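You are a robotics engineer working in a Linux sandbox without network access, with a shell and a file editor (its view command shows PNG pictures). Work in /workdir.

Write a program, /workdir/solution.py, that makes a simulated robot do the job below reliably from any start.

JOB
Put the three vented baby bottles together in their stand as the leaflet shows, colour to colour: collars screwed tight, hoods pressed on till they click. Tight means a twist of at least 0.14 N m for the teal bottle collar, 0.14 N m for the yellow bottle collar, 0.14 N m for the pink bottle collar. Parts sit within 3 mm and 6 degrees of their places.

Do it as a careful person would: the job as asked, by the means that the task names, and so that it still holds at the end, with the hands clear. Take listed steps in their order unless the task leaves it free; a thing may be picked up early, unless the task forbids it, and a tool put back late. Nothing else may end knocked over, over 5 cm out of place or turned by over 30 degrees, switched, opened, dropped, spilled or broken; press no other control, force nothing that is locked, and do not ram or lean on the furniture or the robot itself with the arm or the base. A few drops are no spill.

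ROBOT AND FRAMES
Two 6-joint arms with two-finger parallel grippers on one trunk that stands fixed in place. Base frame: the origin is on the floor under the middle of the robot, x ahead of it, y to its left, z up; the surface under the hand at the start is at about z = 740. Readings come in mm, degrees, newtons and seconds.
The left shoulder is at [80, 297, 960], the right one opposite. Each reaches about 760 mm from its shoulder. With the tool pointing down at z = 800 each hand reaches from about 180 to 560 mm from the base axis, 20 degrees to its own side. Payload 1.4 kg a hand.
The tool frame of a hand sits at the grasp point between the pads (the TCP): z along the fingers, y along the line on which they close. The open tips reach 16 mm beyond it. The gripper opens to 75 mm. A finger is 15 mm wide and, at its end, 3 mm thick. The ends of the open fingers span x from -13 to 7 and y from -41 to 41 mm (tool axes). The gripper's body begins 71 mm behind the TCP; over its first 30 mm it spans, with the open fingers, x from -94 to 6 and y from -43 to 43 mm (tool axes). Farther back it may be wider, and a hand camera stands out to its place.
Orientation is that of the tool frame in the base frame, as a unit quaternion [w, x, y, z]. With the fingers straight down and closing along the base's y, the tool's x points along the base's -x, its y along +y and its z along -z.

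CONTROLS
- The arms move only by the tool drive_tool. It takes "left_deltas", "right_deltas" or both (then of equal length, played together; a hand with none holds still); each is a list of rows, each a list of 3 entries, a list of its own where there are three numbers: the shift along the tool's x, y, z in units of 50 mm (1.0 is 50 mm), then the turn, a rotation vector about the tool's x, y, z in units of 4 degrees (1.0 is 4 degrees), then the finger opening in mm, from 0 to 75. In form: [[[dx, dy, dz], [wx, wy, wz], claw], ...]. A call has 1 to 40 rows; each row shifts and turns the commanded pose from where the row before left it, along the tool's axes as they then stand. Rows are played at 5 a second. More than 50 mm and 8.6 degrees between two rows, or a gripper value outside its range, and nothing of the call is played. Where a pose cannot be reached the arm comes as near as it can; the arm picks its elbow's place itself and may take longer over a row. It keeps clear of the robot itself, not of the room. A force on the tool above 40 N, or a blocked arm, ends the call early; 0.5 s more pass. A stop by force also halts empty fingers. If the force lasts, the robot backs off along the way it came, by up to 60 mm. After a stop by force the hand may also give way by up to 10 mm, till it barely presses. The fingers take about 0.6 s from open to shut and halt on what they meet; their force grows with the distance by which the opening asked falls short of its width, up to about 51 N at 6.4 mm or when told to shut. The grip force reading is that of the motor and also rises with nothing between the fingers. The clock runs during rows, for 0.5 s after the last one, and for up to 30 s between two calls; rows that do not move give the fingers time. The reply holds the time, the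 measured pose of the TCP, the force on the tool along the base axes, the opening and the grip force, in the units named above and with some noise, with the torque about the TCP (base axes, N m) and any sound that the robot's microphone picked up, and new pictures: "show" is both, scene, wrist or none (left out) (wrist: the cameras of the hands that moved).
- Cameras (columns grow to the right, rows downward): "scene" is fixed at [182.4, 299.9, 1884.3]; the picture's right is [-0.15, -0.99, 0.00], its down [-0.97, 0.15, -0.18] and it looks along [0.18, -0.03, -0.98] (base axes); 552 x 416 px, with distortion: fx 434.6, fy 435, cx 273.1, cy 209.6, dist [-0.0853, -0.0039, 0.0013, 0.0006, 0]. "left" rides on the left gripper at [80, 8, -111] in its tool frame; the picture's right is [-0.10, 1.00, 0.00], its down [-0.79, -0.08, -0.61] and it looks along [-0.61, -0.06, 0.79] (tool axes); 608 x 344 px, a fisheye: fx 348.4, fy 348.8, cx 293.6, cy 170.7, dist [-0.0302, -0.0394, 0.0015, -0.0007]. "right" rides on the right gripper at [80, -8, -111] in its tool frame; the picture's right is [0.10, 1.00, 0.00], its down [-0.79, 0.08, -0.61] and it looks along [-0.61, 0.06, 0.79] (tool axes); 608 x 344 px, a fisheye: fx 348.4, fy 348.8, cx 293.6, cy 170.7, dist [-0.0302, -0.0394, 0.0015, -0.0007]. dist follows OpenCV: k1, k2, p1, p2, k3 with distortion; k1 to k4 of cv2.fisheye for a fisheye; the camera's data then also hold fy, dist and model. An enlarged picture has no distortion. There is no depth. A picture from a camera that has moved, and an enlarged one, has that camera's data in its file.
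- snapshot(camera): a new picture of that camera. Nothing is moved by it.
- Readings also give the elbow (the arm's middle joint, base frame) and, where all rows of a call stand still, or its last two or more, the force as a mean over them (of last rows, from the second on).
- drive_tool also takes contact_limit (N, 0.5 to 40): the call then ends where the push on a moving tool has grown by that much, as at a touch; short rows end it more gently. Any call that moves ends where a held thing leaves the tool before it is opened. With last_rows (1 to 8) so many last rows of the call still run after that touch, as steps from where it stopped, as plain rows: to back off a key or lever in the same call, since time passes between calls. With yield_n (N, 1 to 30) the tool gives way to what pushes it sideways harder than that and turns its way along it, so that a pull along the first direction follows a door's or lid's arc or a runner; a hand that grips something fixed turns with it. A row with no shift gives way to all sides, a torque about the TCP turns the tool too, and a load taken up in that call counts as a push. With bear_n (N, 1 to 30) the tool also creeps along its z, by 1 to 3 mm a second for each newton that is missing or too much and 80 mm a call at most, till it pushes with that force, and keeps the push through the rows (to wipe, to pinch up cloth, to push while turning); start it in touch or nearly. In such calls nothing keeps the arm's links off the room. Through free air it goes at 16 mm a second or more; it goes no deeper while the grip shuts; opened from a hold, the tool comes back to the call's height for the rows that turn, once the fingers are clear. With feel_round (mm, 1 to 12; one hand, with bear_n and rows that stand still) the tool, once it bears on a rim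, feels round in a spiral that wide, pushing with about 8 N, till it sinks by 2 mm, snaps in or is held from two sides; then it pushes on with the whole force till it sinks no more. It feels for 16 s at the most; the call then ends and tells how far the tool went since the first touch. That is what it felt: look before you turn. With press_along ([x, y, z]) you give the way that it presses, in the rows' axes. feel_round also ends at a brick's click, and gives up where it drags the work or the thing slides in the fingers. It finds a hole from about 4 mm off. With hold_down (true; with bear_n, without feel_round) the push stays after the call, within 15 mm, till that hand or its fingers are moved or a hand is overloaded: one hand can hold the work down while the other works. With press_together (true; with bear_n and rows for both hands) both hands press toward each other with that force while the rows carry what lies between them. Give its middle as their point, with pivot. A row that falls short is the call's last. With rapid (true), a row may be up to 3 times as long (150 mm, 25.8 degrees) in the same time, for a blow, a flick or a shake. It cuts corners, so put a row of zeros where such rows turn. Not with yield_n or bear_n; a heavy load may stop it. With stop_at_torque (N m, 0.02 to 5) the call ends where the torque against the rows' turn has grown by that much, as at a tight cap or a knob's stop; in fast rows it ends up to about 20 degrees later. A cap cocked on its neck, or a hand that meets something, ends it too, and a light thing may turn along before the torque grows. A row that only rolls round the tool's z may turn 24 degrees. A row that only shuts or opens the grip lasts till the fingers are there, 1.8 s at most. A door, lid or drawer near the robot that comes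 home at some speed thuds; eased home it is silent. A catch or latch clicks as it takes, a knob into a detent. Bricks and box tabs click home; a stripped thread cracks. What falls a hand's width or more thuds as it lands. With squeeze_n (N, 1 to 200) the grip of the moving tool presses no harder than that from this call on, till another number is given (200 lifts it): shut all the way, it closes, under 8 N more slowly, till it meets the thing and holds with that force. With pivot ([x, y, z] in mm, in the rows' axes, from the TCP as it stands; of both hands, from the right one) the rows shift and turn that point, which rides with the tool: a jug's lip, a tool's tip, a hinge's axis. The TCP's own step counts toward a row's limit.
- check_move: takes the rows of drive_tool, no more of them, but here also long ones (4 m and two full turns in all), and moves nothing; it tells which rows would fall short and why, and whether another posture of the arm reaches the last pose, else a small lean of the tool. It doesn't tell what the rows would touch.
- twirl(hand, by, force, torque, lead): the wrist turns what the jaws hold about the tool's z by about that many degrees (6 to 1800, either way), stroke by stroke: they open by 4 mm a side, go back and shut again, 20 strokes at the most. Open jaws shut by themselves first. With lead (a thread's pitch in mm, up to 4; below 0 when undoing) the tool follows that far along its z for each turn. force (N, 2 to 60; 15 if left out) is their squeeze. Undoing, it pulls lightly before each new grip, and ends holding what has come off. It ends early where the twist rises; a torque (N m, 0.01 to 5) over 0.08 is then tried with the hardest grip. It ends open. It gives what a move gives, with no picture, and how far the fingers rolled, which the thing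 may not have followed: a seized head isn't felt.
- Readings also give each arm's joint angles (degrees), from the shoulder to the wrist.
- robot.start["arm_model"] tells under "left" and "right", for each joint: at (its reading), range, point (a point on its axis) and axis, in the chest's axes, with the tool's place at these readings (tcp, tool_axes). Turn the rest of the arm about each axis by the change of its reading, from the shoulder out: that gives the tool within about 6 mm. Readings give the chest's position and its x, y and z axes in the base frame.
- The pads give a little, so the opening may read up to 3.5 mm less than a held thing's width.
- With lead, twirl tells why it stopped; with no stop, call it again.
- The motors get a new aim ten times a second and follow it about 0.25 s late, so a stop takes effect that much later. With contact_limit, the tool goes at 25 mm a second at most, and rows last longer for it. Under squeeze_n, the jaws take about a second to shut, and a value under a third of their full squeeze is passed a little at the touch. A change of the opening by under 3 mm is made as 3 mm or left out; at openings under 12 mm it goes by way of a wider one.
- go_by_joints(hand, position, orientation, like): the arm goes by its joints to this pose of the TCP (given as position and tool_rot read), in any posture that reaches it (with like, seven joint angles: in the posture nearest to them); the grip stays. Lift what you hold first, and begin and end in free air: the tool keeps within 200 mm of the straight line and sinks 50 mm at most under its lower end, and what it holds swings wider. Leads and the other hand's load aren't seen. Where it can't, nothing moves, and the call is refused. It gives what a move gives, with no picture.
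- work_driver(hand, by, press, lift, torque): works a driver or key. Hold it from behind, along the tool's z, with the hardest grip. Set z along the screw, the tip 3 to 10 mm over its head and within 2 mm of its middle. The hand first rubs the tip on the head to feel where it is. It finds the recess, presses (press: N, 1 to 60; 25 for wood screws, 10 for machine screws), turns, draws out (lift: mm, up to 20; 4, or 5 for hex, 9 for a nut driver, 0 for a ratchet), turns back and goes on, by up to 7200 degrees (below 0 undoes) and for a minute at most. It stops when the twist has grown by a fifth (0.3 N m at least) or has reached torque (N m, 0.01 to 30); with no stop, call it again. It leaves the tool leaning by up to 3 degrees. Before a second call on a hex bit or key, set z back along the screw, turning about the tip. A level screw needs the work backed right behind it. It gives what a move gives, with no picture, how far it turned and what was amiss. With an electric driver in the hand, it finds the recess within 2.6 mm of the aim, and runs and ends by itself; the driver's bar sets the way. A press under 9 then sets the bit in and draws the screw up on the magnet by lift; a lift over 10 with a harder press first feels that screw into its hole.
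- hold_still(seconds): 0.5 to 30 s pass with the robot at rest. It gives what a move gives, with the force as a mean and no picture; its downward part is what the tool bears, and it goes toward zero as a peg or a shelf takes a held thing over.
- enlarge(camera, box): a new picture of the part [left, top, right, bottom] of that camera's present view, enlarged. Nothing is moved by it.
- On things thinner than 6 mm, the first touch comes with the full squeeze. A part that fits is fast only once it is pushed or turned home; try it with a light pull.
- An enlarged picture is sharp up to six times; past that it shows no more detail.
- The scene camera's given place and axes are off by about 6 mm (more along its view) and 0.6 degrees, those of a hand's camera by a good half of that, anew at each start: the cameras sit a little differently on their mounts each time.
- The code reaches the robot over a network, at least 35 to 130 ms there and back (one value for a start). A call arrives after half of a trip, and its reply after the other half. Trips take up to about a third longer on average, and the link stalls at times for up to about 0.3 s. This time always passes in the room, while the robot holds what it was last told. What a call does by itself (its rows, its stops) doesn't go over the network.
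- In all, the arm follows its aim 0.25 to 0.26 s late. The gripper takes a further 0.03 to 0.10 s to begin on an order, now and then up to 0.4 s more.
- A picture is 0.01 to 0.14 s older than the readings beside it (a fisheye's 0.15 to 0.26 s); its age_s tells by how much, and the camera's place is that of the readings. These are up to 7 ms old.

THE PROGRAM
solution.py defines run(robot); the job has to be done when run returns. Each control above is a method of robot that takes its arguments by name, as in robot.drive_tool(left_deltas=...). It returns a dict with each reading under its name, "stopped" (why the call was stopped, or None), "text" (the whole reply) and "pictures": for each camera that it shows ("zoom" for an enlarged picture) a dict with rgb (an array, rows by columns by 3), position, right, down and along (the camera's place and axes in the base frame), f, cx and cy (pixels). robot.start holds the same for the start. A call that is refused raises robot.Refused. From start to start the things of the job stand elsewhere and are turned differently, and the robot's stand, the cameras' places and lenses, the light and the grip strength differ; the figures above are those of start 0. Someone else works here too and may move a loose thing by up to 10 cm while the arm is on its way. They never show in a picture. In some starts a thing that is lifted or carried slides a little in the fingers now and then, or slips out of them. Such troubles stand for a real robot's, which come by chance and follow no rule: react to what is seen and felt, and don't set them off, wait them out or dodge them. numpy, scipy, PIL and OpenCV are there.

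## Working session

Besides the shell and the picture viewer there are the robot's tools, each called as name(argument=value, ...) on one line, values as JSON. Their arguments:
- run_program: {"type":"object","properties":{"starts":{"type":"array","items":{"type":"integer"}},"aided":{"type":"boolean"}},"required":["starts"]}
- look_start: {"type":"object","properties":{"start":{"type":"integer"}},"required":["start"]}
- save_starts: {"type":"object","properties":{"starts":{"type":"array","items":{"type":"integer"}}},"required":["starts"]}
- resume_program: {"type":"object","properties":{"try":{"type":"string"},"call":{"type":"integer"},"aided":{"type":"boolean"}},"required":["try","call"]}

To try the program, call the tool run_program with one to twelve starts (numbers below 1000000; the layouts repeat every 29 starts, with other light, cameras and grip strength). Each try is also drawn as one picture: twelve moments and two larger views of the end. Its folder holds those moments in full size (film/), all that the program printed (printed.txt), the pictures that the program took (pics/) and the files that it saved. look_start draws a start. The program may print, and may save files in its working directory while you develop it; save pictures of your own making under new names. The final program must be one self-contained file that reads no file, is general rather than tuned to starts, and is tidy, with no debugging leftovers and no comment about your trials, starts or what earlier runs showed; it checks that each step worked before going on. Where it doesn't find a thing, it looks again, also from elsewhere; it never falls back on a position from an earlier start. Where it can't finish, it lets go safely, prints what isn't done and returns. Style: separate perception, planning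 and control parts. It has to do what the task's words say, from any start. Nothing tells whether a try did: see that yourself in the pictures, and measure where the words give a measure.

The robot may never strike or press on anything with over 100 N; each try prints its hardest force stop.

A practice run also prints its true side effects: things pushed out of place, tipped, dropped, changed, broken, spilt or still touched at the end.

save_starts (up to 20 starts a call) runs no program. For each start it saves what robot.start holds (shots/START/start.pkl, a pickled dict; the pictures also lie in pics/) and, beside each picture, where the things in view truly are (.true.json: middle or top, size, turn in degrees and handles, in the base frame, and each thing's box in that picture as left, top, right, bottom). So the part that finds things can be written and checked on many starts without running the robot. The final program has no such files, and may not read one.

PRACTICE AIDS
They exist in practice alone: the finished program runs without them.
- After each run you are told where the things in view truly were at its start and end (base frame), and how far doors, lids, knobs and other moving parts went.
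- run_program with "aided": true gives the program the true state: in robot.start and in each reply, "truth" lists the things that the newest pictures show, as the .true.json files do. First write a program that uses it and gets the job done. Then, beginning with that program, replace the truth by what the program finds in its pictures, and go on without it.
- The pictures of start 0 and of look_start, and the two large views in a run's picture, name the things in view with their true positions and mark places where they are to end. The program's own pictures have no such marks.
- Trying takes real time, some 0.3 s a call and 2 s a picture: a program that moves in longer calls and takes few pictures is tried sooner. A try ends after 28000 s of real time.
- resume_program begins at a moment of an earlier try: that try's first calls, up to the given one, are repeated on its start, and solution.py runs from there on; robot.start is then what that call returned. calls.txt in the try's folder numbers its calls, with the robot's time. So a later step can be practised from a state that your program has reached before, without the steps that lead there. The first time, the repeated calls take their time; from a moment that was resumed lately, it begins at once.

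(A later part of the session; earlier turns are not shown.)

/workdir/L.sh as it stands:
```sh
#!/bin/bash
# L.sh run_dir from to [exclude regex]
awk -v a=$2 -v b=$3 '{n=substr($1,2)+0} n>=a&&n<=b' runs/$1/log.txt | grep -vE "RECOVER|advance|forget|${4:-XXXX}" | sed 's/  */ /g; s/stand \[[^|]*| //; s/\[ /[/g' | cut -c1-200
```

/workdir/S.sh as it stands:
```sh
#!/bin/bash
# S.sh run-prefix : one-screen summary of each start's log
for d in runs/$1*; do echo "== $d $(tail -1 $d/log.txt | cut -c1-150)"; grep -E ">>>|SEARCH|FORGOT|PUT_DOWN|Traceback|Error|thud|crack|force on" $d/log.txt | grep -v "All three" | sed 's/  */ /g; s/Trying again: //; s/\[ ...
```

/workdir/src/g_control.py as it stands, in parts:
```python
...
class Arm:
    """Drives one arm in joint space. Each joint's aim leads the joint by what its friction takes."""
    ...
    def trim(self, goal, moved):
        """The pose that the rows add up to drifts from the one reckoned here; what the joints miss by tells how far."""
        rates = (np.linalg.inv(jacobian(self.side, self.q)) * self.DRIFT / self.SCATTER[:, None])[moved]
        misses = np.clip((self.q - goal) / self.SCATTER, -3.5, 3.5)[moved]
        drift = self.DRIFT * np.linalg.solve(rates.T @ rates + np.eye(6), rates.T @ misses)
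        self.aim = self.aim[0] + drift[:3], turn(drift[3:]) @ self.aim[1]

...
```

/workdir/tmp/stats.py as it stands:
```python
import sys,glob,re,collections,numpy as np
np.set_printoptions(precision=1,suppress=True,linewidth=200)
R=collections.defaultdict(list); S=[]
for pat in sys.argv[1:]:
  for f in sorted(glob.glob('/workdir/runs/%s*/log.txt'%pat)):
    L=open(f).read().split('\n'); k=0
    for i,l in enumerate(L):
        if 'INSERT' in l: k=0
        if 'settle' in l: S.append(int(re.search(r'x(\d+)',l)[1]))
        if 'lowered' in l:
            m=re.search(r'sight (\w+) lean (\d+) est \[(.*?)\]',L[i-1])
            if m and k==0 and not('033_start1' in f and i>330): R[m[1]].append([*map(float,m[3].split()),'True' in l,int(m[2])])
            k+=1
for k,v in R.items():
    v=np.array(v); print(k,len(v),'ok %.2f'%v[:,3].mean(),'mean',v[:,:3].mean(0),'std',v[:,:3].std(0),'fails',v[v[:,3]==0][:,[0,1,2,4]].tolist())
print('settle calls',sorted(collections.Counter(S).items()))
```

run_program(starts=[2,3,4,1], aided=true)

```text
start 2: the program ran to its end; ended at 1728 s after 849 calls; force stops 0; side effects: none; picture: runs/038_start2/film.png
truly, at the start (base frame, mm): bottle stand middle [483.0, 249.0, 756.0], turned -94.0 degrees; teal vented bottle middle [452.0, 462.0, 794.0], turned -39.0 degrees; vent tube middle [541.0, 517.0, 783.0], turned 170.0 degrees; latex teat middle [670.0, 71.0, 760.0], turned -135.0 degrees; yellow vented bottle middle [331.0, 459.0, 794.0], turned -174.0 degrees; vent tube middle [573.0, 646.0, 783.0], turned 140.0 degrees; latex teat middle [353.0, 130.0, 760.0], turned -18.0 degrees; pink vented bottle middle [377.0, 355.0, 794.0], turned -26.0 degrees; vent tube middle [498.0, 663.0, 783.0],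 turned 60.0 degrees; latex teat middle [451.0, 49.0, 760.0], turned 174.0 degrees; teal bottle collar middle [631.0, -112.0, 750.0], turned -41.0 degrees; teal teat hood middle [326.0, -215.0, 762.0], turned 124.0 degrees; yellow bottle collar middle [599.0, 229.0, 750.0], turned -112.0 degrees; yellow teat hood middle [459.0, -40.0, 762.0], turned 81.0 degrees; pink bottle collar middle [306.0, 222.0, 750.0], turned -14.0 degrees; pink teat hood middle [556.0, -241.0, 762.0], turned 33.0 degrees
truly, at the end (base frame, mm): bottle stand middle [482.0, 249.0, 756.0], turned -94.0 degrees; teal vented bottle middle [487.0, 330.0, 802.0], turned -113.0 degrees; vent tube middle [487.0, 330.0, 827.0], turned 111.0 degrees; latex teat middle [476.0, 169.0, 878.0], turned -168.0 degrees; yellow vented bottle middle [482.0, 250.0, 802.0], turned 43.0 degrees; vent tube middle [482.0, 250.0, 827.0], turned 41.0 degrees; latex teat middle [482.0, 250.0, 878.0], turned -64.0 degrees; pink vented bottle middle [476.0, 169.0, 802.0], turned -95.0 degrees; vent tube middle [476.0, 169.0, 827.0], turned -14.0 degrees; latex teat middle [487.0, 330.0, 878.0], turned 150.0 degrees; teal bottle collar middle [487.0, 330.0, 855.0], turned 109.0 degrees; teal teat hood middle [487.0, 330.0, 881.0], turned -170.0 degrees; yellow bottle collar middle [482.0, 250.0, 855.0], turned -21.0 degrees; yellow teat hood middle [482.0, 250.0, 881.0], turned 57.0 degrees; pink bottle collar middle [476.0, 169.0, 855.0], turned 145.0 degrees; pink teat hood middle [476.0, 169.0, 881.0], turned 75.0 degrees
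Trying again: the fingers missed the vent and stopped 0 mm apart.
Trying again: the vent is not where it was.
Trying again: the vent is not where it was.
Trying again: a place is out of reach.
Trying again: the fingers missed the yellow collar and stopped 0 mm apart.
All three bottles are put together.

start 3: the program ran to its end; ended at 1694 s after 822 calls; force stops 0; side effects: none; picture: runs/038_start3/film.png
truly, at the start (base frame, mm): bottle stand middle [526.0, 250.0, 756.0], turned 7.0 degrees; teal vented bottle middle [405.0, 580.0, 794.0], turned 39.0 degrees; vent tube middle [664.0, 530.0, 783.0], turned 73.0 degrees; latex teat middle [299.0, 253.0, 760.0], turned -137.0 degrees; yellow vented bottle middle [371.0, 368.0, 794.0], turned -172.0 degrees; vent tube middle [347.0, 499.0, 783.0], turned 93.0 degrees; latex teat middle [397.0, -17.0, 760.0], turned -46.0 degrees; pink vented bottle middle [441.0, 490.0, 794.0], turned -77.0 degrees; vent tube middle [620.0, 595.0, 783.0], turned -148.0 degrees; latex teat middle [467.0, 105.0, 760.0], turned 67.0 degrees; teal bottle collar middle [677.0, -173.0, 750.0], turned 3.0 degrees; teal teat hood middle [591.0, 21.0, 762.0], turned 137.0 degrees; yellow bottle collar middle [377.0, 89.0, 750.0], turned 53.0 degrees; yellow teat hood middle [594.0, -224.0, 762.0], turned 42.0 degrees; pink bottle collar middle [654.0, 126.0, 750.0], turned -163.0 degrees; pink teat hood middle [488.0, -187.0, 762.0], turned 136.0 degrees
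truly, at the end (base frame, mm): bottle stand middle [525.0, 251.0, 756.0], turned 7.0 degrees; teal vented bottle middle [445.0, 241.0, 802.0], turned -47.0 degrees; vent tube middle [444.0, 241.0, 827.0], turned -4.0 degrees; yellow vented bottle middle [524.0, 251.0, 802.0], turned 119.0 degrees; vent tube middle [604.0, 261.0, 827.0], turned 69.0 degrees; latex teat middle [604.0, 261.0, 878.0], turned -2.0 degrees; pink vented bottle middle [604.0, 260.0, 802.0], turned -97.0 degrees; vent tube middle [524.0, 250.0, 827.0], turned 119.0 degrees; teal bottle collar middle [445.0, 241.0, 855.0], turned 128.0 degrees; teal teat hood middle [445.0, 241.0, 881.0], turned 155.0 degrees; yellow bottle collar middle [524.0, 251.0, 855.0], turned -157.0 degrees; yellow teat hood middle [524.0, 251.0, 881.0], turned 118.0 degrees; pink bottle collar middle [604.0, 260.0, 855.0], turned 43.0 degrees; pink teat hood middle [604.0, 260.0, 881.0], turned 173.0 degrees
Trying again: the pink collar hasn't gone down its thread.
All three bottles are put together.

start 4: the program ran to its end; ended at 2904 s after 1497 calls; force stops 0; side effects: none; picture: runs/038_start4/film.png
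truly, at the start (base frame, mm): bottle stand middle [450.0, 233.0, 756.0], turned -86.0 degrees; teal vented bottle middle [237.0, 334.0, 794.0], turned 165.0 degrees; vent tube middle [472.0, 607.0, 783.0], turned -99.0 degrees; latex teat middle [336.0, -79.0, 760.0], turned -41.0 degrees; yellow vented bottle middle [338.0, 156.0, 794.0], turned 126.0 degrees; vent tube middle [614.0, 495.0, 783.0], turned -170.0 degrees; latex teat middle [479.0, 1.0, 760.0], turned -46.0 degrees; pink vented bottle middle [393.0, 417.0, 794.0], turned -35.0 degrees; vent tube middle [547.0, 286.0, 783.0], turned 129.0 degrees; latex teat middle [397.0, 2.0, 760.0], turned -61.0 degrees; teal bottle collar middle [257.0, 93.0, 750.0], turned 175.0 degrees; teal teat hood middle [587.0, -76.0, 762.0], turned 87.0 degrees; yellow bottle collar middle [247.0, 175.0, 750.0], turned 33.0 degrees; yellow teat hood middle [538.0, -262.0, 762.0], turned -143.0 degrees; pink bottle collar middle [551.0, 83.0, 750.0], turned 167.0 degrees; pink teat hood middle [565.0, 213.0, 762.0], turned -76.0 degrees
truly, at the end (base frame, mm): bottle stand middle [405.0, 24.0, 756.0], turned -93.0 degrees; teal vented bottle middle [411.0, 105.0, 802.0], turned 151.0 degrees; vent tube middle [411.0, 104.0, 827.0], turned 120.0 degrees; yellow vented bottle middle [352.0, 254.0, 794.0], turned 56.0 degrees; vent tube middle [351.0, 254.0, 819.0], turned 125.0 degrees; pink vented bottle middle [401.0, -55.0, 802.0], turned -138.0 degrees; vent tube middle [400.0, -55.0, 827.0], turned 42.0 degrees; teal bottle collar middle [411.0, 105.0, 855.0], turned 7.0 degrees; teal teat hood middle [411.0, 105.0, 881.0], turned 118.0 degrees; yellow bottle collar middle [352.0, 254.0, 847.0], turned -101.0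 degrees; yellow teat hood middle [352.0, 254.0, 873.0], turned -67.0 degrees; pink bottle collar middle [401.0, -55.0, 855.0], turned -118.0 degrees; pink teat hood middle [401.0, -55.0, 881.0], turned -63.0 degrees; vent drying holder middle [493.0, 494.0, 781.0], turned -88.0 degrees
Trying again: stopped in row 4 (right hand): the arm was blocked; the commanded pose is now the measured one.
Trying again: stopped in row 4 (right hand): the arm was blocked; the commanded pose is now the measured one.
Trying again: the way leads out of reach.
Trying again: the yellow hood is not where it was.
Trying again: the arm can't get there.
Trying again: the yellow hood doesn't click.
Trying again: the way leads out of reach.
Trying again: the yellow hood is not where it was.
Trying again: stopped in row 4 (right hand): the arm was blocked; the commanded pose is now the measured one.
Trying again: stopped in row 4 (right hand): the arm was blocked; the commanded pose is now the measured one.
Trying again: stopped in row 4 (right hand): the arm was blocked; the commanded pose is now the measured one.
Trying again: the yellow hood doesn't click.
Trying again: stopped in row 4 (right hand): the arm was blocked; the commanded pose is now the measured one.
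Trying again: the way leads out of reach.
Trying again: the yellow hood is not where it was.
Trying again: the way leads out of reach.
Trying again: the yellow hood doesn't click.
Trying again: stopped in row 4 (right hand): the arm was blocked; the commanded pose is now the measured one.
Trying again: stopped in row 4 (right hand): the arm was blocked; the commanded pose is now the measured one.
Trying again: stopped in row 4 (right hand): the arm was blocked; the commanded pose is now the measured one.
Not done: yellow hood.

start 1: the program ran to its end; ended at 1409 s after 711 calls; force stops 0; side effects: none; picture: runs/038_start1/film.png
truly, at the start (base frame, mm): bottle stand middle [420.0, 99.0, 756.0], turned -90.0 degrees; teal vented bottle middle [270.0, 411.0, 794.0], turned 73.0 degrees; vent tube middle [239.0, 213.0, 783.0], turned -145.0 degrees; latex teat middle [189.0, -92.0, 760.0], turned 125.0 degrees; yellow vented bottle middle [534.0, 137.0, 794.0], turned -63.0 degrees; vent tube middle [262.0, 341.0, 783.0], turned -13.0 degrees; latex teat middle [539.0, -253.0, 760.0], turned -170.0 degrees; pink vented bottle middle [363.0, 427.0, 794.0], turned -89.0 degrees; vent tube middle [491.0, 500.0, 783.0], turned -174.0 degrees; latex teat middle [225.0, 103.0, 760.0], turned 77.0 degrees; teal bottle collar middle [296.0, -234.0, 750.0], turned -119.0 degrees; teal teat hood middle [558.0, -140.0, 762.0], turned 178.0 degrees; yellow bottle collar middle [281.0, -26.0, 750.0], turned -59.0 degrees; yellow teat hood middle [484.0, -387.0, 762.0], turned 41.0 degrees; pink bottle collar middle [319.0, -361.0, 750.0], turned 34.0 degrees; pink teat hood middle [528.0, 2.0, 762.0], turned 87.0 degrees
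truly, at the end (base frame, mm): bottle stand middle [420.0, 99.0, 756.0], turned -90.0 degrees; teal vented bottle middle [419.0, 179.0, 802.0], turned 11.0 degrees; vent tube middle [419.0, 180.0, 827.0], turned 134.0 degrees; yellow vented bottle middle [420.0, 99.0, 802.0], turned -152.0 degrees; vent tube middle [421.0, 99.0, 827.0], turned -176.0 degrees; latex teat middle [419.0, 20.0, 878.0], turned 166.0 degrees; pink vented bottle middle [419.0, 19.0, 802.0], turned 163.0 degrees; vent tube middle [419.0, 20.0, 827.0], turned 49.0 degrees; teal bottle collar middle [419.0, 179.0, 855.0], turned 51.0 degrees; teal teat hood middle [419.0, 179.0, 881.0], turned -170.0 degrees; yellow bottle collar middle [420.0, 99.0, 855.0], turned 53.0 degrees; yellow teat hood middle [420.0, 99.0, 881.0], turned 101.0 degrees; pink bottle collar middle [419.0, 19.0, 855.0], turned -104.0 degrees; pink teat hood middle [419.0, 19.0, 881.0], turned 62.0 degrees; vent drying holder middle [470.0, 370.0, 781.0], turned -90.0 degrees
All three bottles are put together.
```

```bash
cd /workdir
./S.sh 038 150 16; python3 tmp/stats.py 038
```

```text
== runs/038_start1 #711 1409s  >>> All three bottles are put together.
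== runs/038_start2 #849 1728s  >>> All three bottles are put together.
#121 236s >>> the fingers missed the vent and stopped 0 mm apart.
#128 248s FORGOT vent@[504.5 650.4 740.1] in review merit 14.9
#128 248s >>> the vent is not where it was.
#131 253s SEARCH [vent]
#203 407s PUT_DOWN left vent@[339.9 -29.9 743.8] ax[39.6 -39.6 11.9]
#215 438s FORGOT vent@[338.8 -30.8 743.8] ax[39.6 -39.6 11.9] in inspect merit 3.0
#215 438s >>> the vent is not where it was.
#218 443s SEARCH [vent]
#246 501s >>> a place is out of reach.
#248 506s PUT_DOWN right vent@[530. 20. 740.]
#376 744s FORGOT yellow collar@[600.7 216. 740. ] in review merit 71.8
#386 768s >>> the fingers missed the yellow collar and stopped 0 mm apart.
#389 774s SEARCH [yellow collar]
== runs/038_start3 #822 1694s  >>> All three bottles are put together.
#377 746s >>> the pink collar hasn't gone down its thread.
#783 1615s PUT_DOWN right yellow hood@[370. 60. 740.]
== runs/038_start4 #1497 2904s  >>> Not done: yellow hood.
#674 1305s >>> stopped in row 4 (right hand): the arm was blocked; the commanded pose is now the measured one.
#692 1335s >>> stopped in row 4 (right hand): the arm was blocked; the commanded pose is now the measured one.
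#715 1380s >>> the way leads out of reach.
#717 1384s PUT_DOWN right yellow hood@[430. -120. 740.]
#729 1417s FORGOT yellow hood@[424.5 -125.5 740. ] in inspect merit 3.0
#729 1417s >>> the yellow hood is not where it was.
#732 1422s SEARCH [yellow hood]
#779 1513s >>> the arm can't get there.
#821 1587s >>> the yellow hood doesn't click.
#829 1605s >>> the way leads out of reach.
#831 1608s PUT_DOWN left yellow hood@[354.1 15.9 765.8] ax[40.5 -40.5 -2. ]
#843 1638s FORGOT yellow hood@[361.4 9.6 765.8] ax[40.5 -40.5 -2. ] in inspect merit 3.0
#843 1638s >>> the yellow hood is not where it was.
#846 1643s SEARCH [yellow hood]
#850 1650s FORGOT yellow hood@[358.4 12.7 770.2] ax[51.2 -22.5 -12.3] in discover merit 0.6
#899 1744s >>> stopped in row 4 (right hand): the arm was blocked; the commanded pose is now the measured one.
bottle 12 ok 1.00 mean [-0.2  0.2  0.6] std [0.7 0.5 0.5] fails []
vent 12 ok 1.00 mean [-0.6 -0.2  0.4] std [0.5 0.4 0.5] fails []
teat 12 ok 0.92 mean [-0.4 -0.3  1.4] std [0.8 0.4 1.6] fails [[-2.4, -1.0, 3.5, 32.0]]
collar 12 ok 0.83 mean [-0.1  0.3  0.2] std [0.7 0.4 2.2] fails [[-1.4, 0.2, 2.1, 33.0], [1.1, 0.3, 7.1, 60.0]]
capped 12 ok 1.00 mean [-1.  -0.4 -0.2] std [0.8 0.6 0.4] fails []
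hood 27 ok 0.59 mean [2.2 0.7 2.4] std [3.5 2.  7.2] fails [[3.3, 0.9, 0.4, 19.0], [8.1, -2.7, 21.0, 79.0], [-1.8, 0.4, -2.2, 72.0], [1.5, 3.0, -1.7, 74.0], [1.8, 3.6, -1.6, 74.0], [5.2, 3.2, 21.3, 78.0], [4.0, 7.9, 2.7, 85.0], [10.6, 2.8, 15.8, 89.0], [10.5, 1.0, -0.5, 18.0], [8.9, -0.6, 18.0, 39.0], [3.2, -1.7, 6.0, 49.0]]
settle calls [(1, 94), (2, 57), (3, 22), (4, 21), (5, 11), (6, 11), (7, 5), (8, 29)]
```

View /workdir/runs/038_start4/film.png

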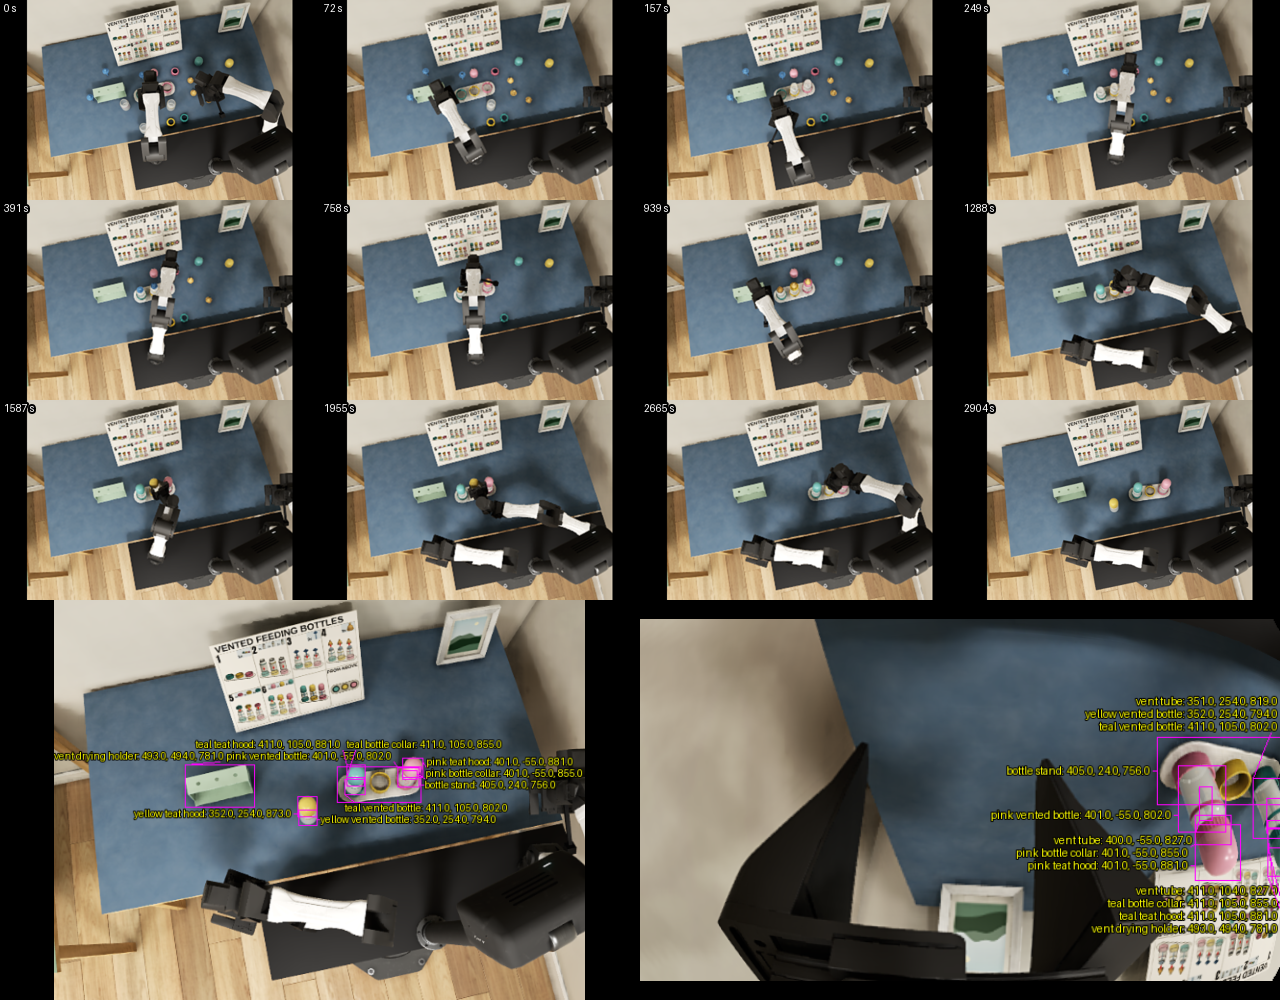

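```bash
cd /workdir && ./L.sh 038_start4 585 722 "locate" | cut -c1-190; awk '$1>=655 && $1<=716' runs/038_start4/trim.txt | cut -c1-150
```

```text
#585 1147s settle x1 step mm [-1. 0.5 -1.5]
#585 1147s reach hood q1.00/0.94 closer [1.3 0.4 -0. ] z 740.2
#587 1149s gap 49.4
#588 1152s INSERT left pink well@[459.3 140.1 739.9]
#592 1159s held q [95] d [1.9 -0.1 2. ] ang 1.2 
#592 1159s sight hood lean 14 est [1.4 3.1 53. ] tilt [-1.8 -0.7] ERR [0.7 -0. -1.6] truetilt 1 q96
#594 1162s sight hood lean 14 est [-1. 0.3 10.9] tilt [-0.3 -0.2] ERR [1.7 0.3 -1.6] truetilt 1 q87
#597 1170s settle x3 step mm [-0.3 8.4 0.2]
#598 1170s sight hood lean 14 est [1.3 0.5 11.6] tilt [-0.3 1. ] ERR [1.2 0.8 -1.9] truetilt 1 q94
#600 1172s sight hood lean 12 est [1.3 0.2 -2.2] tilt [-0.9 -0.1] ERR [0.9 0.2 -1.7] truetilt 0 q91
#600 1172s lowered True F [-2.7 0.1 1.2]
#604 1178s [drive_tool] ['heard: snap']
#605 1179s pressed True
#607 1184s PICK Move(5 left teal hood@[589.4 -90.9 740. ] lean45 )
#616 1200s settle x2 step mm [0.8 -0. -0.6]
#616 1200s reach hood q0.99/0.87 closer [1. -0. -0.1] z 739.6
#618 1202s gap 49.7
#619 1204s INSERT left teal well@[450.8 300. 739.9]
#623 1214s sight hood lean 45 est [1.1 -1.1 53.6] tilt [0. 0.6] ERR [1.1 0.1 0.1] truetilt 0 q93
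#625 1217s sight hood lean 45 est [-1.3 1. 9.6] tilt [0.5 -0.5] ERR [1. -0.1 -0.9] truetilt 1 q87
#629 1227s settle x4 step mm [0.7 9.7 0.4]
#630 1227s sight hood lean 45 est [2.4 -0.7 12.4] tilt [-0.8 -0.3] ERR [1. 0.1 -0.1] truetilt 1 q94
#631 1230s settle x1 step mm [-0.2 9.4 0.1]
#633 1232s sight hood lean 44 est [1.2 -0.1 -0.9] tilt [1. -0.4] ERR [1.6 -0.3 -1.4] truetilt 1 q93
#633 1232s lowered True F [-0.3 0.8 0.6]
#638 1239s [drive_tool] ['heard: snap']
#639 1241s pressed True
#641 1245s PICK Move(10 right yellow hood@[536.9 -276.4 740.1] lean52 )
#651 1264s settle x2 step mm [0.4 -1.1 1.7]
#651 1264s reach hood q0.94/0.90 closer [0.7 0.6 0.1] z 740.1
#653 1267s gap 49.6
#654 1269s INSERT right yellow well@[455. 220.1 739.9]
#660 1282s sight hood lean 53 est [-0.4 0.2 49.8] tilt [-0. -0.5] ERR [-1.3 -0.4 0.3] truetilt 0 q88
#662 1285s sight hood lean 53 est [-0.2 0.2 6.4] tilt [1. -0.1] ERR [0.2 0.2 -1.1] truetilt 1 q92
#663 1288s settle x1 step mm [-0.5 5. 0.1]
#664 1288s sight hood lean 53 est [-2.6 -0.9 8.2] tilt [0.7 0. ] ERR [-2.3 -0.8 0.7] truetilt 1 q92
#667 1295s settle x3 step mm [-0.1 7.9 0.1]
#669 1297s sight hood lean 55 est [1.4 -1.1 3.1] tilt [2. -0.2] ERR [0.6 0.4 -0.4] truetilt 1 q85
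#669 1297s lowered True F [-2.4 -2.6 2.3]
#674 1305s [drive_tool] ['heard: snap', 'stops so far: 1', 'stopped in row 4 (right hand): the arm was blocked; the commanded pose is now the measured one']
#674 1305s >>> Trying again: stopped in row 4 (right hand): the arm was blocked; the commanded pose is now the measured one.
#675 1306s [drive_tool] ['stops so far: 1']
#676 1308s [drive_tool] ['stops so far: 1']
#676 1308s INSERT right yellow well@[454.9 220. 739.9]
#677 1312s [drive_tool] ['stops so far: 1']
#679 1316s [drive_tool] ['stops so far: 1']
#680 1316s held q [74 74 45 74 46] d [0.3 -0. -0.4] ang 4.6 
#680 1316s sight hood lean 50 est [-6.1 -0.5 31.2] tilt [-1.2 0.2] ERR [-3.1 -1.3 32.7] truetilt 3 q74
#681 1318s [drive_tool] ['stops so far: 1']
#682 1318s held q [68 61 53 61 59] d [0.1 -0.1 -0.1] ang 0.5 
#682 1318s sight hood lean 50 est [-2. -0.3 -1.3] tilt [0.5 -0. ] ERR [-0.9 0.1 0.2] truetilt 1 q69
#683 1321s [drive_tool] ['stops so far: 1']
#684 1323s [drive_tool] ['stops so far: 1']
#685 1326s [drive_tool] ['stops so far: 1']
#685 1326s settle x3 step mm [0.2 -5.8 -0.2]
#686 1326s held q [65 48 62 60 54] d [0. -0.1 -0. ] ang 0.2 
#686 1326s sight hood lean 50 est [-1.2 -0.1 -1.6] tilt [0.2 0. ] ERR [0.1 -0.7 -0.1] truetilt 1 q66
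#687 1328s [drive_tool] ['stops so far: 1']
#688 1328s held q [69 68 57 66 62] d [-0. -0. -0.] ang 0.1 
#688 1328s sight hood lean 50 est [-0.8 0. -1.7] tilt [0. 0.] ERR [0.5 -0.6 -0.2] truetilt 1 q70
#688 1328s lowered True F [2.1 3.8 5.2]
#689 1330s [drive_tool] ['stops so far: 1']
#690 1332s [drive_tool] ['stops so far: 1']
#691 1333s [drive_tool] ['stops so far: 1']
#692 1335s [drive_tool] ['stops so far: 2', 'stopped in row 4 (right hand): the arm was blocked; the commanded pose is now the measured one']
#692 1335s >>> Trying again: stopped in row 4 (right hand): the arm was blocked; the commanded pose is now the measured one.
#693 1336s [drive_tool] ['stops so far: 2']
#694 1339s [drive_tool] ['stops so far: 2']
#694 1339s INSERT right yellow well@[454.9 220. 739.9]
#695 1342s [drive_tool] ['stops so far: 2']
#697 1346s [drive_tool] ['stops so far: 2']
#698 1346s held q [70 69 56 58 48] d [0.2 0.1 -0.1] ang 1.3 
#698 1346s sight hood lean 48 est [-6.1 -0.9 30.8] tilt [2. 0.4] ERR [-6.3 -1. 32.3] truetilt 0 q71
#699 1348s [drive_tool] ['stops so far: 2']
#700 1348s held q [71 66 62 48 62] d [-0.2 -0. 0. ] ang 1.3 
#700 1348s sight hood lean 50 est [-0.6 1.4 5.6] tilt [1.6 -0.7] ERR [-0.3 2.1 8.1] truetilt 1 q72
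#701 1351s [drive_tool] ['stops so far: 2']
#702 1353s [drive_tool] ['stops so far: 2']
#703 1356s [drive_tool] ['stops so far: 2']
#704 1358s [drive_tool] ['stops so far: 2']
#705 1360s [drive_tool] ['stops so far: 2']
#706 1363s [drive_tool] ['stops so far: 2']
#707 1365s [drive_tool] ['stops so far: 2']
#707 1365s settle x7 step mm [0.7 -4.7 -0.4]
#708 1365s held q [68 66 55 84 73] d [4.1 -0.2 -2.1] ang 30.8 
#708 1365s sight hood lean 19 est [6.9 0.6 -1.2] tilt [-27.9 -1.9] ERR [-5. -0.5 -2.5] truetilt 1 q84
#709 1368s [drive_tool] ['stops so far: 2']
#710 1370s [drive_tool] ['stops so far: 2']
#711 1373s [drive_tool] ['stops so far: 2']
#712 1375s [drive_tool] ['stops so far: 2']
#713 1378s [drive_tool] ['stops so far: 2']
#713 1378s settle x5 step mm [-0.2 -3.2 0.2]
#714 1380s [drive_tool] ['stops so far: 2']
#715 1380s held q [48 49 57 48 42] d [0. 0. 0.] ang 0.0 
#715 1380s sight hood lean 19 est [3.3 0.9 0.4] tilt [-26.3 -2.2] ERR [-3.9 0. -0.6] truetilt 3 q57
#715 1380s lowered False F [-0.7 0.1 2.7]
#715 1380s >>> Trying again: the way leads out of reach.
#716 1382s [drive_tool] ['stops so far: 2']
#717 1384s [drive_tool] ['stops so far: 2']
#717 1384s PUT_DOWN right yellow hood@[430. -120. 740.]
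#718 1389s [drive_tool] ['stops so far: 2']
#719 1389s held q [41 64 73 67 67] d [5.6 0.4 9.4] ang 35.5 
#720 1392s [drive_tool] ['stops so far: 2']
#721 1392s held q [11 41 41 14 34] d [0. 0. 0.] ang 0.0 
#722 1399s [drive_tool] ['stops so far: 2']
655 right -0.08 -0.33 0.1 -0.44 -0.24 0.13 1 1 1 1 1 1 0.15 -0.73 0.37 0.04 -0.06 0.01 70.0 31.0 77.0 41.0 5.0 17.0
657 right 0.02 -0.09 0.0 0.19 0.35 -0.12 1 1 1 1 1 1 0.13 -0.84 0.48 0.01 -0.07 0.01 37.0 30.0 80.0 41.0 -11.0 -12.0
659 right 0.22 0.25 -0.35 0.46 0.31 0.08 1 1 1 1 1 1 -0.11 -0.33 0.81 -0.04 -0.07 -0.02 50.0 55.0 47.0 25.0 -15.0 -8.0
663 right 0.01 -0.08 0.03 -0.05 -0.1 0.0 0 0 0 1 0 0 -0.13 -0.35 0.78 -0.04 -0.08 -0.02 50.0 56.0 55.0 17.0 -15.0 -9.0
665 right -0.06 0.06 -0.03 -0.37 -0.1 0.0 1 0 0 1 0 0 -0.19 -0.53 0.53 -0.01 -0.09 -0.02 50.0 56.0 55.0 15.0 -15.0 -9.0
666 right 0.08 -0.03 -0.01 0.3 0.1 -0.0 0 0 0 1 0 0 -0.07 -0.44 0.73 -0.03 -0.07 -0.02 50.0 56.0 55.0 16.0 -15.0 -9.0
667 right -0.01 0.01 -0.01 -0.02 0.0 -0.0 0 0 0 1 0 0 -0.08 -0.45 0.71 -0.03 -0.08 -0.02 50.0 56.0 55.0 16.0 -15.0 -9.0
677 right -0.23 2.05 -1.59 2.34 -0.69 0.25 1 1 1 1 1 1 0.31 0.19 0.99 -0.1 0.04 -0.03 70.0 33.0 75.0 44.0 5.0 17.0
679 right -0.13 1.85 -0.9 2.41 0.54 -0.41 1 1 1 1 1 1 1.16 0.5 1.61 -0.2 0.04 -0.01 50.0 55.0 51.0 22.0 -16.0 -9.0
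683 right -0.0 -0.01 0.29 0.15 -0.09 -0.1 1 0 1 1 0 0 1.06 0.35 1.66 -0.21 0.04 -0.01 50.0 59.0 49.0 23.0 -16.0 -10.0
684 right 0.11 0.0 0.1 0.34 -0.0 0.0 1 0 0 1 0 0 1.05 0.59 1.89 -0.24 0.04 -0.01 50.0 59.0 49.0 23.0 -16.0 -10.0
685 right 0.02 0.01 0.13 0.15 -0.02 0.0 1 0 0 1 0 0 1.09 0.66 1.99 -0.25 0.05 -0.0 50.0 60.0 49.0 23.0 -16.0 -10.0
695 right 0.01 1.59 -0.68 2.07 -0.49 0.34 1 1 1 1 1 1 1.14 1.4 2.26 -0.31 0.13 -0.03 66.0 47.0 63.0 42.0 3.0 13.0
697 right -0.17 2.45 -1.72 2.34 0.39 -0.58 1 1 1 1 1 1 1.96 1.33 2.71 -0.39 0.12 0.01 50.0 63.0 33.0 38.0 -15.0 -10.0
701 right -0.03 0.05 0.13 0.32 0.1 -0.1 1 0 0 1 0 0 2.14 1.41 2.9 -0.41 0.13 0.02 50.0 62.0 42.0 29.0 -15.0 -9.0
702 right 0.0 0.04 -0.03 0.43 0.0 -0.1 1 0 0 1 0 0 2.33 1.58 3.16 -0.43 0.15 0.03 50.0 62.0 42.0 29.0 -15.0 -10.0
703 right 0.18 0.02 0.62 -0.11 0.1 -0.0 1 0 1 1 0 0 1.82 1.48 3.07 -0.43 0.13 0.01 50.0 62.0 42.0 28.0 -15.0 -10.0
704 right 0.01 0.02 0.39 0.12 -0.0 -0.1 1 0 1 1 0 0 1.67 1.3 3.09 -0.43 0.12 0.01 50.0 62.0 43.0 28.0 -15.0 -10.0
705 right 0.08 0.06 -0.02 0.5 0.0 -0.0 0 0 0 1 0 0 1.89 1.48 3.39 -0.46 0.14 0.02 50.0 62.0 43.0 28.0 -15.0 -10.0
706 right 0.04 0.02 0.01 0.54 -0.01 0.0 0 0 0 1 0 0 2.13 1.69 3.72 -0.5 0.17 0.03 50.0 62.0 43.0 28.0 -15.0 -10.0
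707 right 0.01 0.04 0.02 0.5 0.01 -0.1 1 0 0 1 0 0 2.34 1.89 4.02 -0.53 0.19 0.04 50.0 62.0 43.0 28.0 -15.0 -10.0
709 right 0.2 0.01 0.02 -1.97 -0.01 0.0 1 0 0 1 0 0 1.67 1.77 3.54 -0.48 0.14 0.01 50.0 62.0 43.0 28.0 -15.0 -10.0
710 right 0.24 -0.03 -0.12 -1.85 0.01 -0.1 1 0 0 1 0 0 0.95 1.69 3.06 -0.44 0.09 -0.01 50.0 62.0 43.0 28.0 -15.0 -10.0
711 right 0.27 0.0 -0.31 -1.58 0.0 -0.2 1 0 1 1 0 1 0.79 2.03 2.71 -0.42 0.04 -0.0 50.0 62.0 42.0 29.0 -15.0 -10.0
712 right 0.23 0.3 -1.21 -0.7 -0.01 -0.2 1 1 1 1 0 1 0.97 2.65 2.45 -0.42 0.0 0.01 50.0 62.0 41.0 31.0 -15.0 -10.0
713 right 0.2 0.0 -0.39 -1.11 0.01 -0.0 1 0 1 1 0 0 0.77 3.07 2.08 -0.39 -0.03 -0.01 50.0 62.0 41.0 31.0 -15.0 -10.0
```

```bash
cd /workdir && ./L.sh 038_start2 106 262 "onseat|truth|sight|lowered" | cut -c1-170;  ./L.sh 038_start2 368 392 | cut -c1-170; awk '$1>=108 && $1<=121' runs/038_start2/trim.txt | cut -c1-150
```

```text
#111 216s PICK Move(1 left vent@[504.8 651.3 740. ] lean28 )
#119 232s settle x1 step mm [-0.4 -1. -0.7]
#119 232s reach vent q0.76/0.80 closer [-0.7 -0.5 -0.4] z 740.5
#121 236s >>> Trying again: the fingers missed the vent and stopped 0 mm apart.
#124 241s PICK Move(1 left vent@[504.5 650.4 740.1] lean28 )
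#128 248s FORGOT vent@[504.5 650.4 740.1] in review merit 14.9
#128 248s >>> Trying again: the vent is not where it was.
#131 253s SEARCH [vent]
#135 262s note vent@[490.8 635.4 744.5] ax[36.2 43.1 10.8] (0.8872714638710022,)
#137 271s searched; missing []
#137 271s PICK Move(1 left vent@[545. 504.6 740. ] lean22 )
#145 286s settle x1 step mm [0.9 -1.1 0.8]
#145 286s reach vent q0.76/0.82 closer [-0. 0. -0.4] z 740.7
#147 290s gap 12.9
#148 292s INSERT left teal well@[490.6 316.8 739.8]
#159 312s locate teal bottle q0.59 n97 d [0.5 -0.6 1.3] 
#159 312s PICK Move(1 left vent@[579.3 632.6 740.1] lean34 )
#174 345s settle x8 step mm [-0.7 3.4 -0.1]
#174 345s reach vent q0.78/0.80 closer [0.8 0. -0.4] z 740.5
#176 350s gap 12.9
#177 352s INSERT left yellow well@[483.9 237.1 740. ]
#181 360s held q [73 74 74 70 74] d [0.1 -0.2 0.7] ang 0.5 
#183 364s held q [72 72 72 72 75] d [0.2 -0. -0.2] ang 0.2 
#185 369s settle x2 step mm [-0.4 12.1 0.5]
#186 369s held q [74 77 74 76 73] d [0. 0. 0.] ang 0.0 
#191 377s locate yellow bottle q0.59 n71 d [0.4 -0.3 0.9] 
#191 377s PICK Move(30 left vent@[490.3 635.5 744.1] ax[36.2 43.1 10.8] lean120 vent@[339.9 -29.9 743.8] ax[39.6 -39.6 11.9])
#200 400s settle x2 step mm [-1.1 0.5 -0.1]
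#200 400s reach vent q0.84/0.80 closer [0.1 0.4 -0.2] z 743.4
#202 404s gap 6.9
#203 407s PUT_DOWN left vent@[339.9 -29.9 743.8] ax[39.6 -39.6 11.9]
#210 424s note vent@[338.8 -30.8 743.8] ax[39.6 -39.6 11.9] (3,)
#210 424s PICK Move(3 right vent@[338.8 -30.8 743.8] ax[39.6 -39.6 11.9] lean49 )
#215 438s FORGOT vent@[338.8 -30.8 743.8] ax[39.6 -39.6 11.9] in inspect merit 3.0
#215 438s >>> Trying again: the vent is not where it was.
#218 443s SEARCH [vent]
#222 452s note vent@[338.9 -28.1 744.8] ax[45.5 -33.2 10.5] (0.8655983209609985,)
#231 468s searched; missing []
#231 468s PICK Move(6 right vent@[338.3 -27.6 744.9] ax[45.5 -33.2 10.5] lean49 )
#236 479s locate vent q0.64 n112 d [-0.4 1. 1.2] ax [45.7 -33.5] 
#238 482s locate vent q0.76 n179 d [1. -0.5 -2.3] ax [44.6 -33.7] 
#241 490s settle x3 step mm [0.9 0.4 -1.6]
#241 490s reach vent q0.64/0.76 closer [-0.4 -1. -2.3] z 743.2
#243 493s gap 12.9
#244 495s INSERT right pink well@[477.5 157.8 739.9]
#246 501s >>> Trying again: a place is out of reach.
#248 506s PUT_DOWN right vent@[530. 20. 740.]
#250 510s held q [80] d [-1.5 0.6 0. ] ang 1.5 
#255 520s note vent@[533.4 23. 740. ] (3,)
#255 520s PICK Move(0 left vent@[533.4 23. 740. ] lean22 )
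#369 730s onseat teat q0.90 n91 d [1.3 -0.1 -0.7] ax [0.6 -0.3] 
#369 730s truth: teat [478 169 878] t0 z858.0 | bottle [478 169 802] t0 z748.0 | tube [478 169 827] t0 z784.0
#369 730s PICK Move(4 left yellow collar@[600.7 215.9 740. ] lean22 )
#376 744s FORGOT yellow collar@[600.7 216. 740. ] in review merit 71.8
#376 744s note yellow collar@[594.5 146.9 740. ] (0.8969696760177612,)
#376 744s locate yellow collar q0.00 n150 d [-2.8 5.7 0. ] FAILED
#384 763s settle x8 step mm [-0.1 1.6 1. ]
#384 763s reach collar q0.85/0.00 closer None z 739.9
#386 768s >>> Trying again: the fingers missed the yellow collar and stopped 0 mm apart.
#389 774s SEARCH [yellow collar]
#391 777s searched; missing []
#391 777s PICK Move(4 left yellow collar@[594.3 146.7 740. ] lean22 )
112 left 0.17 0.08 -0.26 0.11 0.11 0.05 1 1 1 1 1 1 0.28 0.6 0.46 -0.0 0.05 -0.08 41.0 28.0 89.0 28.0 2.0 1.0
115 left -0.08 0.05 -0.24 0.45 0.06 -0.14 1 1 1 1 1 1 0.66 0.52 1.02 -0.03 0.07 -0.07 41.0 42.0 65.0 42.0 1.0 -2.0
119 left -0.04 0.14 -0.07 0.01 0.01 -0.1 0 1 0 0 0 0 0.78 0.63 1.09 -0.04 0.08 -0.07 41.0 54.0 59.0 36.0 1.0 -2.0
```

```bash
cd /workdir && for d in runs/038_start*; do echo $d; grep -E "settle x|PICK|INSERT|RUN_DOWN" $d/log.txt | awk '{n=substr($1,2)+0} n<860' | sed 's/  */ /g; s/\[ /[/g' | awk '/settle/{printf "%s ", $4; next} {printf "| %s ", substr($3,1,2)}'; echo; awk '{l[$2]=$0} END{for(k in l) print l[k]}' $d/trim.txt | cut -d' ' -f1,2,15-20; done; grep -h "reach " runs/038_start[123]/log.txt | grep closer | sed 's/  */ /g; s/\[ /[/g' | awk '{print $4,$5,$7,$8,$9}' | sort | awk '{a[$1]=a[$1] " " $2 $3","$4","$5} END{for(k in a) print k,a[k]}'
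```

```text
runs/038_start1
| PI x1 | IN x2 | PI x6 | IN x2 | PI x1 | IN x1 | PI x1 | IN x1 | PI x1 | IN x4 | PI x1 | IN x2 | PI x2 | IN x2 | PI x2 | IN x6 | PI x1 | IN x1 x1 | PI x1 | IN x4 x2 | RU x1 | PI x1 | IN x1 | PI x1 | IN x3 x3 | RU x2 x1 | PI x2 | IN x2 | PI x4 | IN x1 x3 | RU x1 | PI x1 | IN x4 | PI x1 | IN x1 | PI x1 | IN x5 x2 | PI x1 | IN x2 
711 left -2.32 1.06 -3.79 0.13 -0.31 -0.18
680 right -0.4 -0.84 0.29 0.06 -0.1 -0.06
runs/038_start2
| PI x4 | IN x3 | PI x1 | IN x2 x1 | PI x2 | IN x1 | PI x1 | PI | PI x1 | IN | PI x8 | IN x2 | PI x2 | PI | PI x3 | IN | PI x2 | IN x4 | PI x2 | IN x1 x2 | PI x1 | IN x4 | PI x2 | IN x2 x5 | PI x8 | PI x7 | IN x4 x1 | RU x4 | PI x2 | IN x1 | PI x1 | IN | RU x1 | PI x1 | IN x1 | PI x8 | IN x1 x2 x2 x2 x4 | RU x1 x1 x3 | PI x1 | IN x2 | PI x1 | IN x2 x1 | PI x2 | IN x2 | PI x7 | IN x8 
806 left 1.18 -1.57 0.21 0.18 -0.08 -0.17
849 right -0.21 0.04 0.23 -0.06 -0.04 -0.05
runs/038_start3
| PI x1 | IN x1 | PI x1 | IN x1 | PI x2 | IN x1 | PI x1 | IN x4 x1 | PI x3 | IN x2 | PI x3 | IN x5 | PI x1 | IN x1 | PI x2 | IN x2 x1 | PI x2 | IN x4 x1 | PI x7 | IN x6 | RU x1 x1 x2 x5 x6 | RU x1 x3 | PI x3 | IN x2 | PI x1 | IN x2 x1 | RU x4 x1 | PI x1 | IN x2 x4 | PI x1 | IN x6 x2 | RU x3 x1 | PI x1 | IN x1 x1 | PI x2 | IN x1 | PI x3 | IN | PI x3 | PI x4 | IN 
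822 left 6.41 -1.27 -3.1 -0.25 0.06 0.7
791 right -0.29 1.04 -1.04 -0.05 -0.07 -0.04
runs/038_start4
| PI x1 | IN x2 x1 | PI x1 | IN x1 | PI x3 | IN x3 | PI x1 | IN x7 | PI x2 | IN x1 | PI x1 | IN x3 | PI x2 | IN x1 | PI x2 | IN x5 | PI x1 | IN x1 | PI x1 | IN x1 | RU | PI x1 | IN x2 | PI x2 | IN x1 | RU x1 | PI x1 | IN x1 | PI x1 | IN x2 x2 | RU x2 | PI x1 | IN x1 | PI x1 | IN x3 | PI x2 | IN x4 x1 | PI x2 | IN x1 x3 | IN x3 | IN x7 x5 | PI | PI x2 | IN x8 x8 | IN x5 x4 x2 x5 | IN | PI | PI 
839 left -1.51 1.15 3.24 0.35 0.45 -0.36
1497 right -4.39 22.67 3.56 -3.56 -0.52 -0.11
teat  q0.71/0.40None,z,741.2 q0.80/0.72[0.3,-0.2,-0.7] q0.80/0.79[0.1,-0.3,-0.7] q0.84/0.85[0.4,0.1,-0.8] q0.86/0.82[0.3,-0.5,-0.4] q0.88/0.87[0.1,-0.2,-0.6] q0.90/0.79[3.5,0.1,0.2] q0.90/0.83[0.5,-0.9,-0.7] q0.91/0.81[0.7,-0.3,-0.9]
hood  q0.98/0.75[1.1,0.2,-0. q0.98/0.82[0.5,-1.,-0.5] q1.00/0.84[1.7,-0.8,-0.3] q1.00/0.89[-0.1,0.1,-0.1] q1.00/0.89[0.3,0.,-0.6] q1.00/0.90[1.4,0.3,-0.6] q1.00/0.91[0.8,0.2,0. q1.00/0.91[0.9,0.3,-0.8] q1.00/0.91[1.1,-0.6,-0.3] q1.00/0.96[0.2,-0.4,-0.5]
vent  q0.64/0.59[-0.5,0.2,0.8] q0.64/0.76[-0.4,-1.,-2.3] q0.66/0.75[-0.3,0.1,0.5] q0.69/0.67[3.4,2.3,-0.4] q0.76/0.80[-0.7,-0.5,-0.4] q0.76/0.82[-0.,0.,-0.4] q0.78/0.80[0.8,0.,-0.4] q0.78/0.82[-0.4,0.1,-0.3] q0.81/0.83[0.8,-0.3,-0.4] q0.82/0.76[0.3,0.3,-0.3] q0.84/0.70[1.6,-0.,-0.2] q0.84/0.80[0.1,0.4,-0.2]
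bottle  q0.69/0.72[-0.,0.5,0.2] q0.84/0.83[-0.3,0.7,0. q0.84/0.85[0.1,0.,-0.5] q0.84/0.89[-0.2,-0.1,-0.1] q0.86/0.87[-0.,0.2,0. q0.86/0.91[-0.3,0.1,-0.3] q0.87/0.91[0.,-0.,0.] q0.87/0.91[0.2,-0.,-0.2] q0.88/0.92[0.,0.1,-0.2]
collar  q0.70/0.45None,z,740.0 q0.79/0.78[-0.1,-0.,-0.5] q0.79/0.79[0.8,0.3,-0.5] q0.82/0.70[1.3,0.7,-0.2] q0.83/0.86[-0.1,-0.2,-0.1] q0.85/0.00None,z,739.9 q0.85/0.76[0.4,-0.,-1. q0.85/0.80[0.8,0.5,-0.4] q0.85/0.83[0.3,-0.5,-0.9] q0.87/0.79[0.4,-0.2,-0.4] q0.89/0.83[0.9,0.2,-0.5] q0.89/0.84[1.6,0.5,-0.2] q0.90/0.82[0.,-0.1,0.1] q0.90/0.84[0.,-0.3,0.6] q0.90/0.88[-0.2,-0.2,-0.2] q0.91/0.81[0.2,0.1,-0.4] q0.91/0.87[-0.1,-0.,-0.2] q0.93/0.67[4.6,2.4,3. q0.94/0.89[0.,0.4,0.4] q0.97/0.88[0.4,-0.3,-0.2]
capped  q0.65/0.69[0.2,0.,-0.3] q0.69/0.65[-0.2,-0.2,0.2] q0.71/0.70[0.4,0.2,-0.3] q0.74/0.67[0.2,-0.3,-0.4] q0.75/0.67[0.2,0.2,-0.9] q0.76/0.68[0.3,0.7,0.3] q0.76/0.70[-0.1,0.6,-0.7] q0.79/0.69[0.5,0.4,-0.2] q0.86/0.89[0.3,-0.1,-0.7]
```

```bash
cd /workdir && ls runs/038_start2/v01[12]*.jpg; cat mont.py | head -20; python3 mont.py tmp/m.png 2 1.0 runs/038_start2/v0116.jpg runs/038_start2/v0118.jpg runs/038_start2/v0144.jpg runs/038_start2/v0166.jpg; sed -n 112,124p runs/038_start2/calls.txt | cut -c1-250
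```

```text
runs/038_start2/v0111.jpg
runs/038_start2/v0113.jpg
runs/038_start2/v0116.jpg
runs/038_start2/v0118.jpg
runs/038_start2/v0126.jpg
runs/038_start2/v0128.jpg
import sys, cv2, numpy as np
def montage(files, cols, out, scale=1.0, label=True):
    ims=[cv2.imread(f) if isinstance(f,str) else f for f in files]
    ims=[cv2.resize(i,None,fx=scale,fy=scale,interpolation=cv2.INTER_AREA if scale<1 else cv2.INTER_CUBIC) for i in ims]
    h=max(i.shape[0] for i in ims); w=max(i.shape[1] for i in ims)
    rows=(len(ims)+cols-1)//cols
    M=np.zeros((rows*h,cols*w,3),np.uint8)
    for k,i in enumerate(ims):
        r,c=divmod(k,cols); M[r*h:r*h+i.shape[0],c*w:c*w+i.shape[1]]=i
        if label and isinstance(files[k],str):
            cv2.putText(M,files[k].split('/')[-1][:-4],(c*w+3,r*h+14),0,0.45,(0,0,255),1)
    cv2.imwrite(out,M)
if __name__=="__main__":
    montage(sys.argv[4:],int(sys.argv[2]),sys.argv[1],float(sys.argv[3]))
112 221.9 s drive_tool
113 222.0 s snapshot
114 223.8 s drive_tool
115 225.8 s drive_tool
116 225.9 s snapshot
117 229.0 s drive_tool
118 229.1 s snapshot
119 231.7 s drive_tool
120 234.6 s drive_tool
121 236.3 s drive_tool
122 237.5 s drive_tool
123 240.4 s drive_tool
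124 241.4 s drive_tool
```

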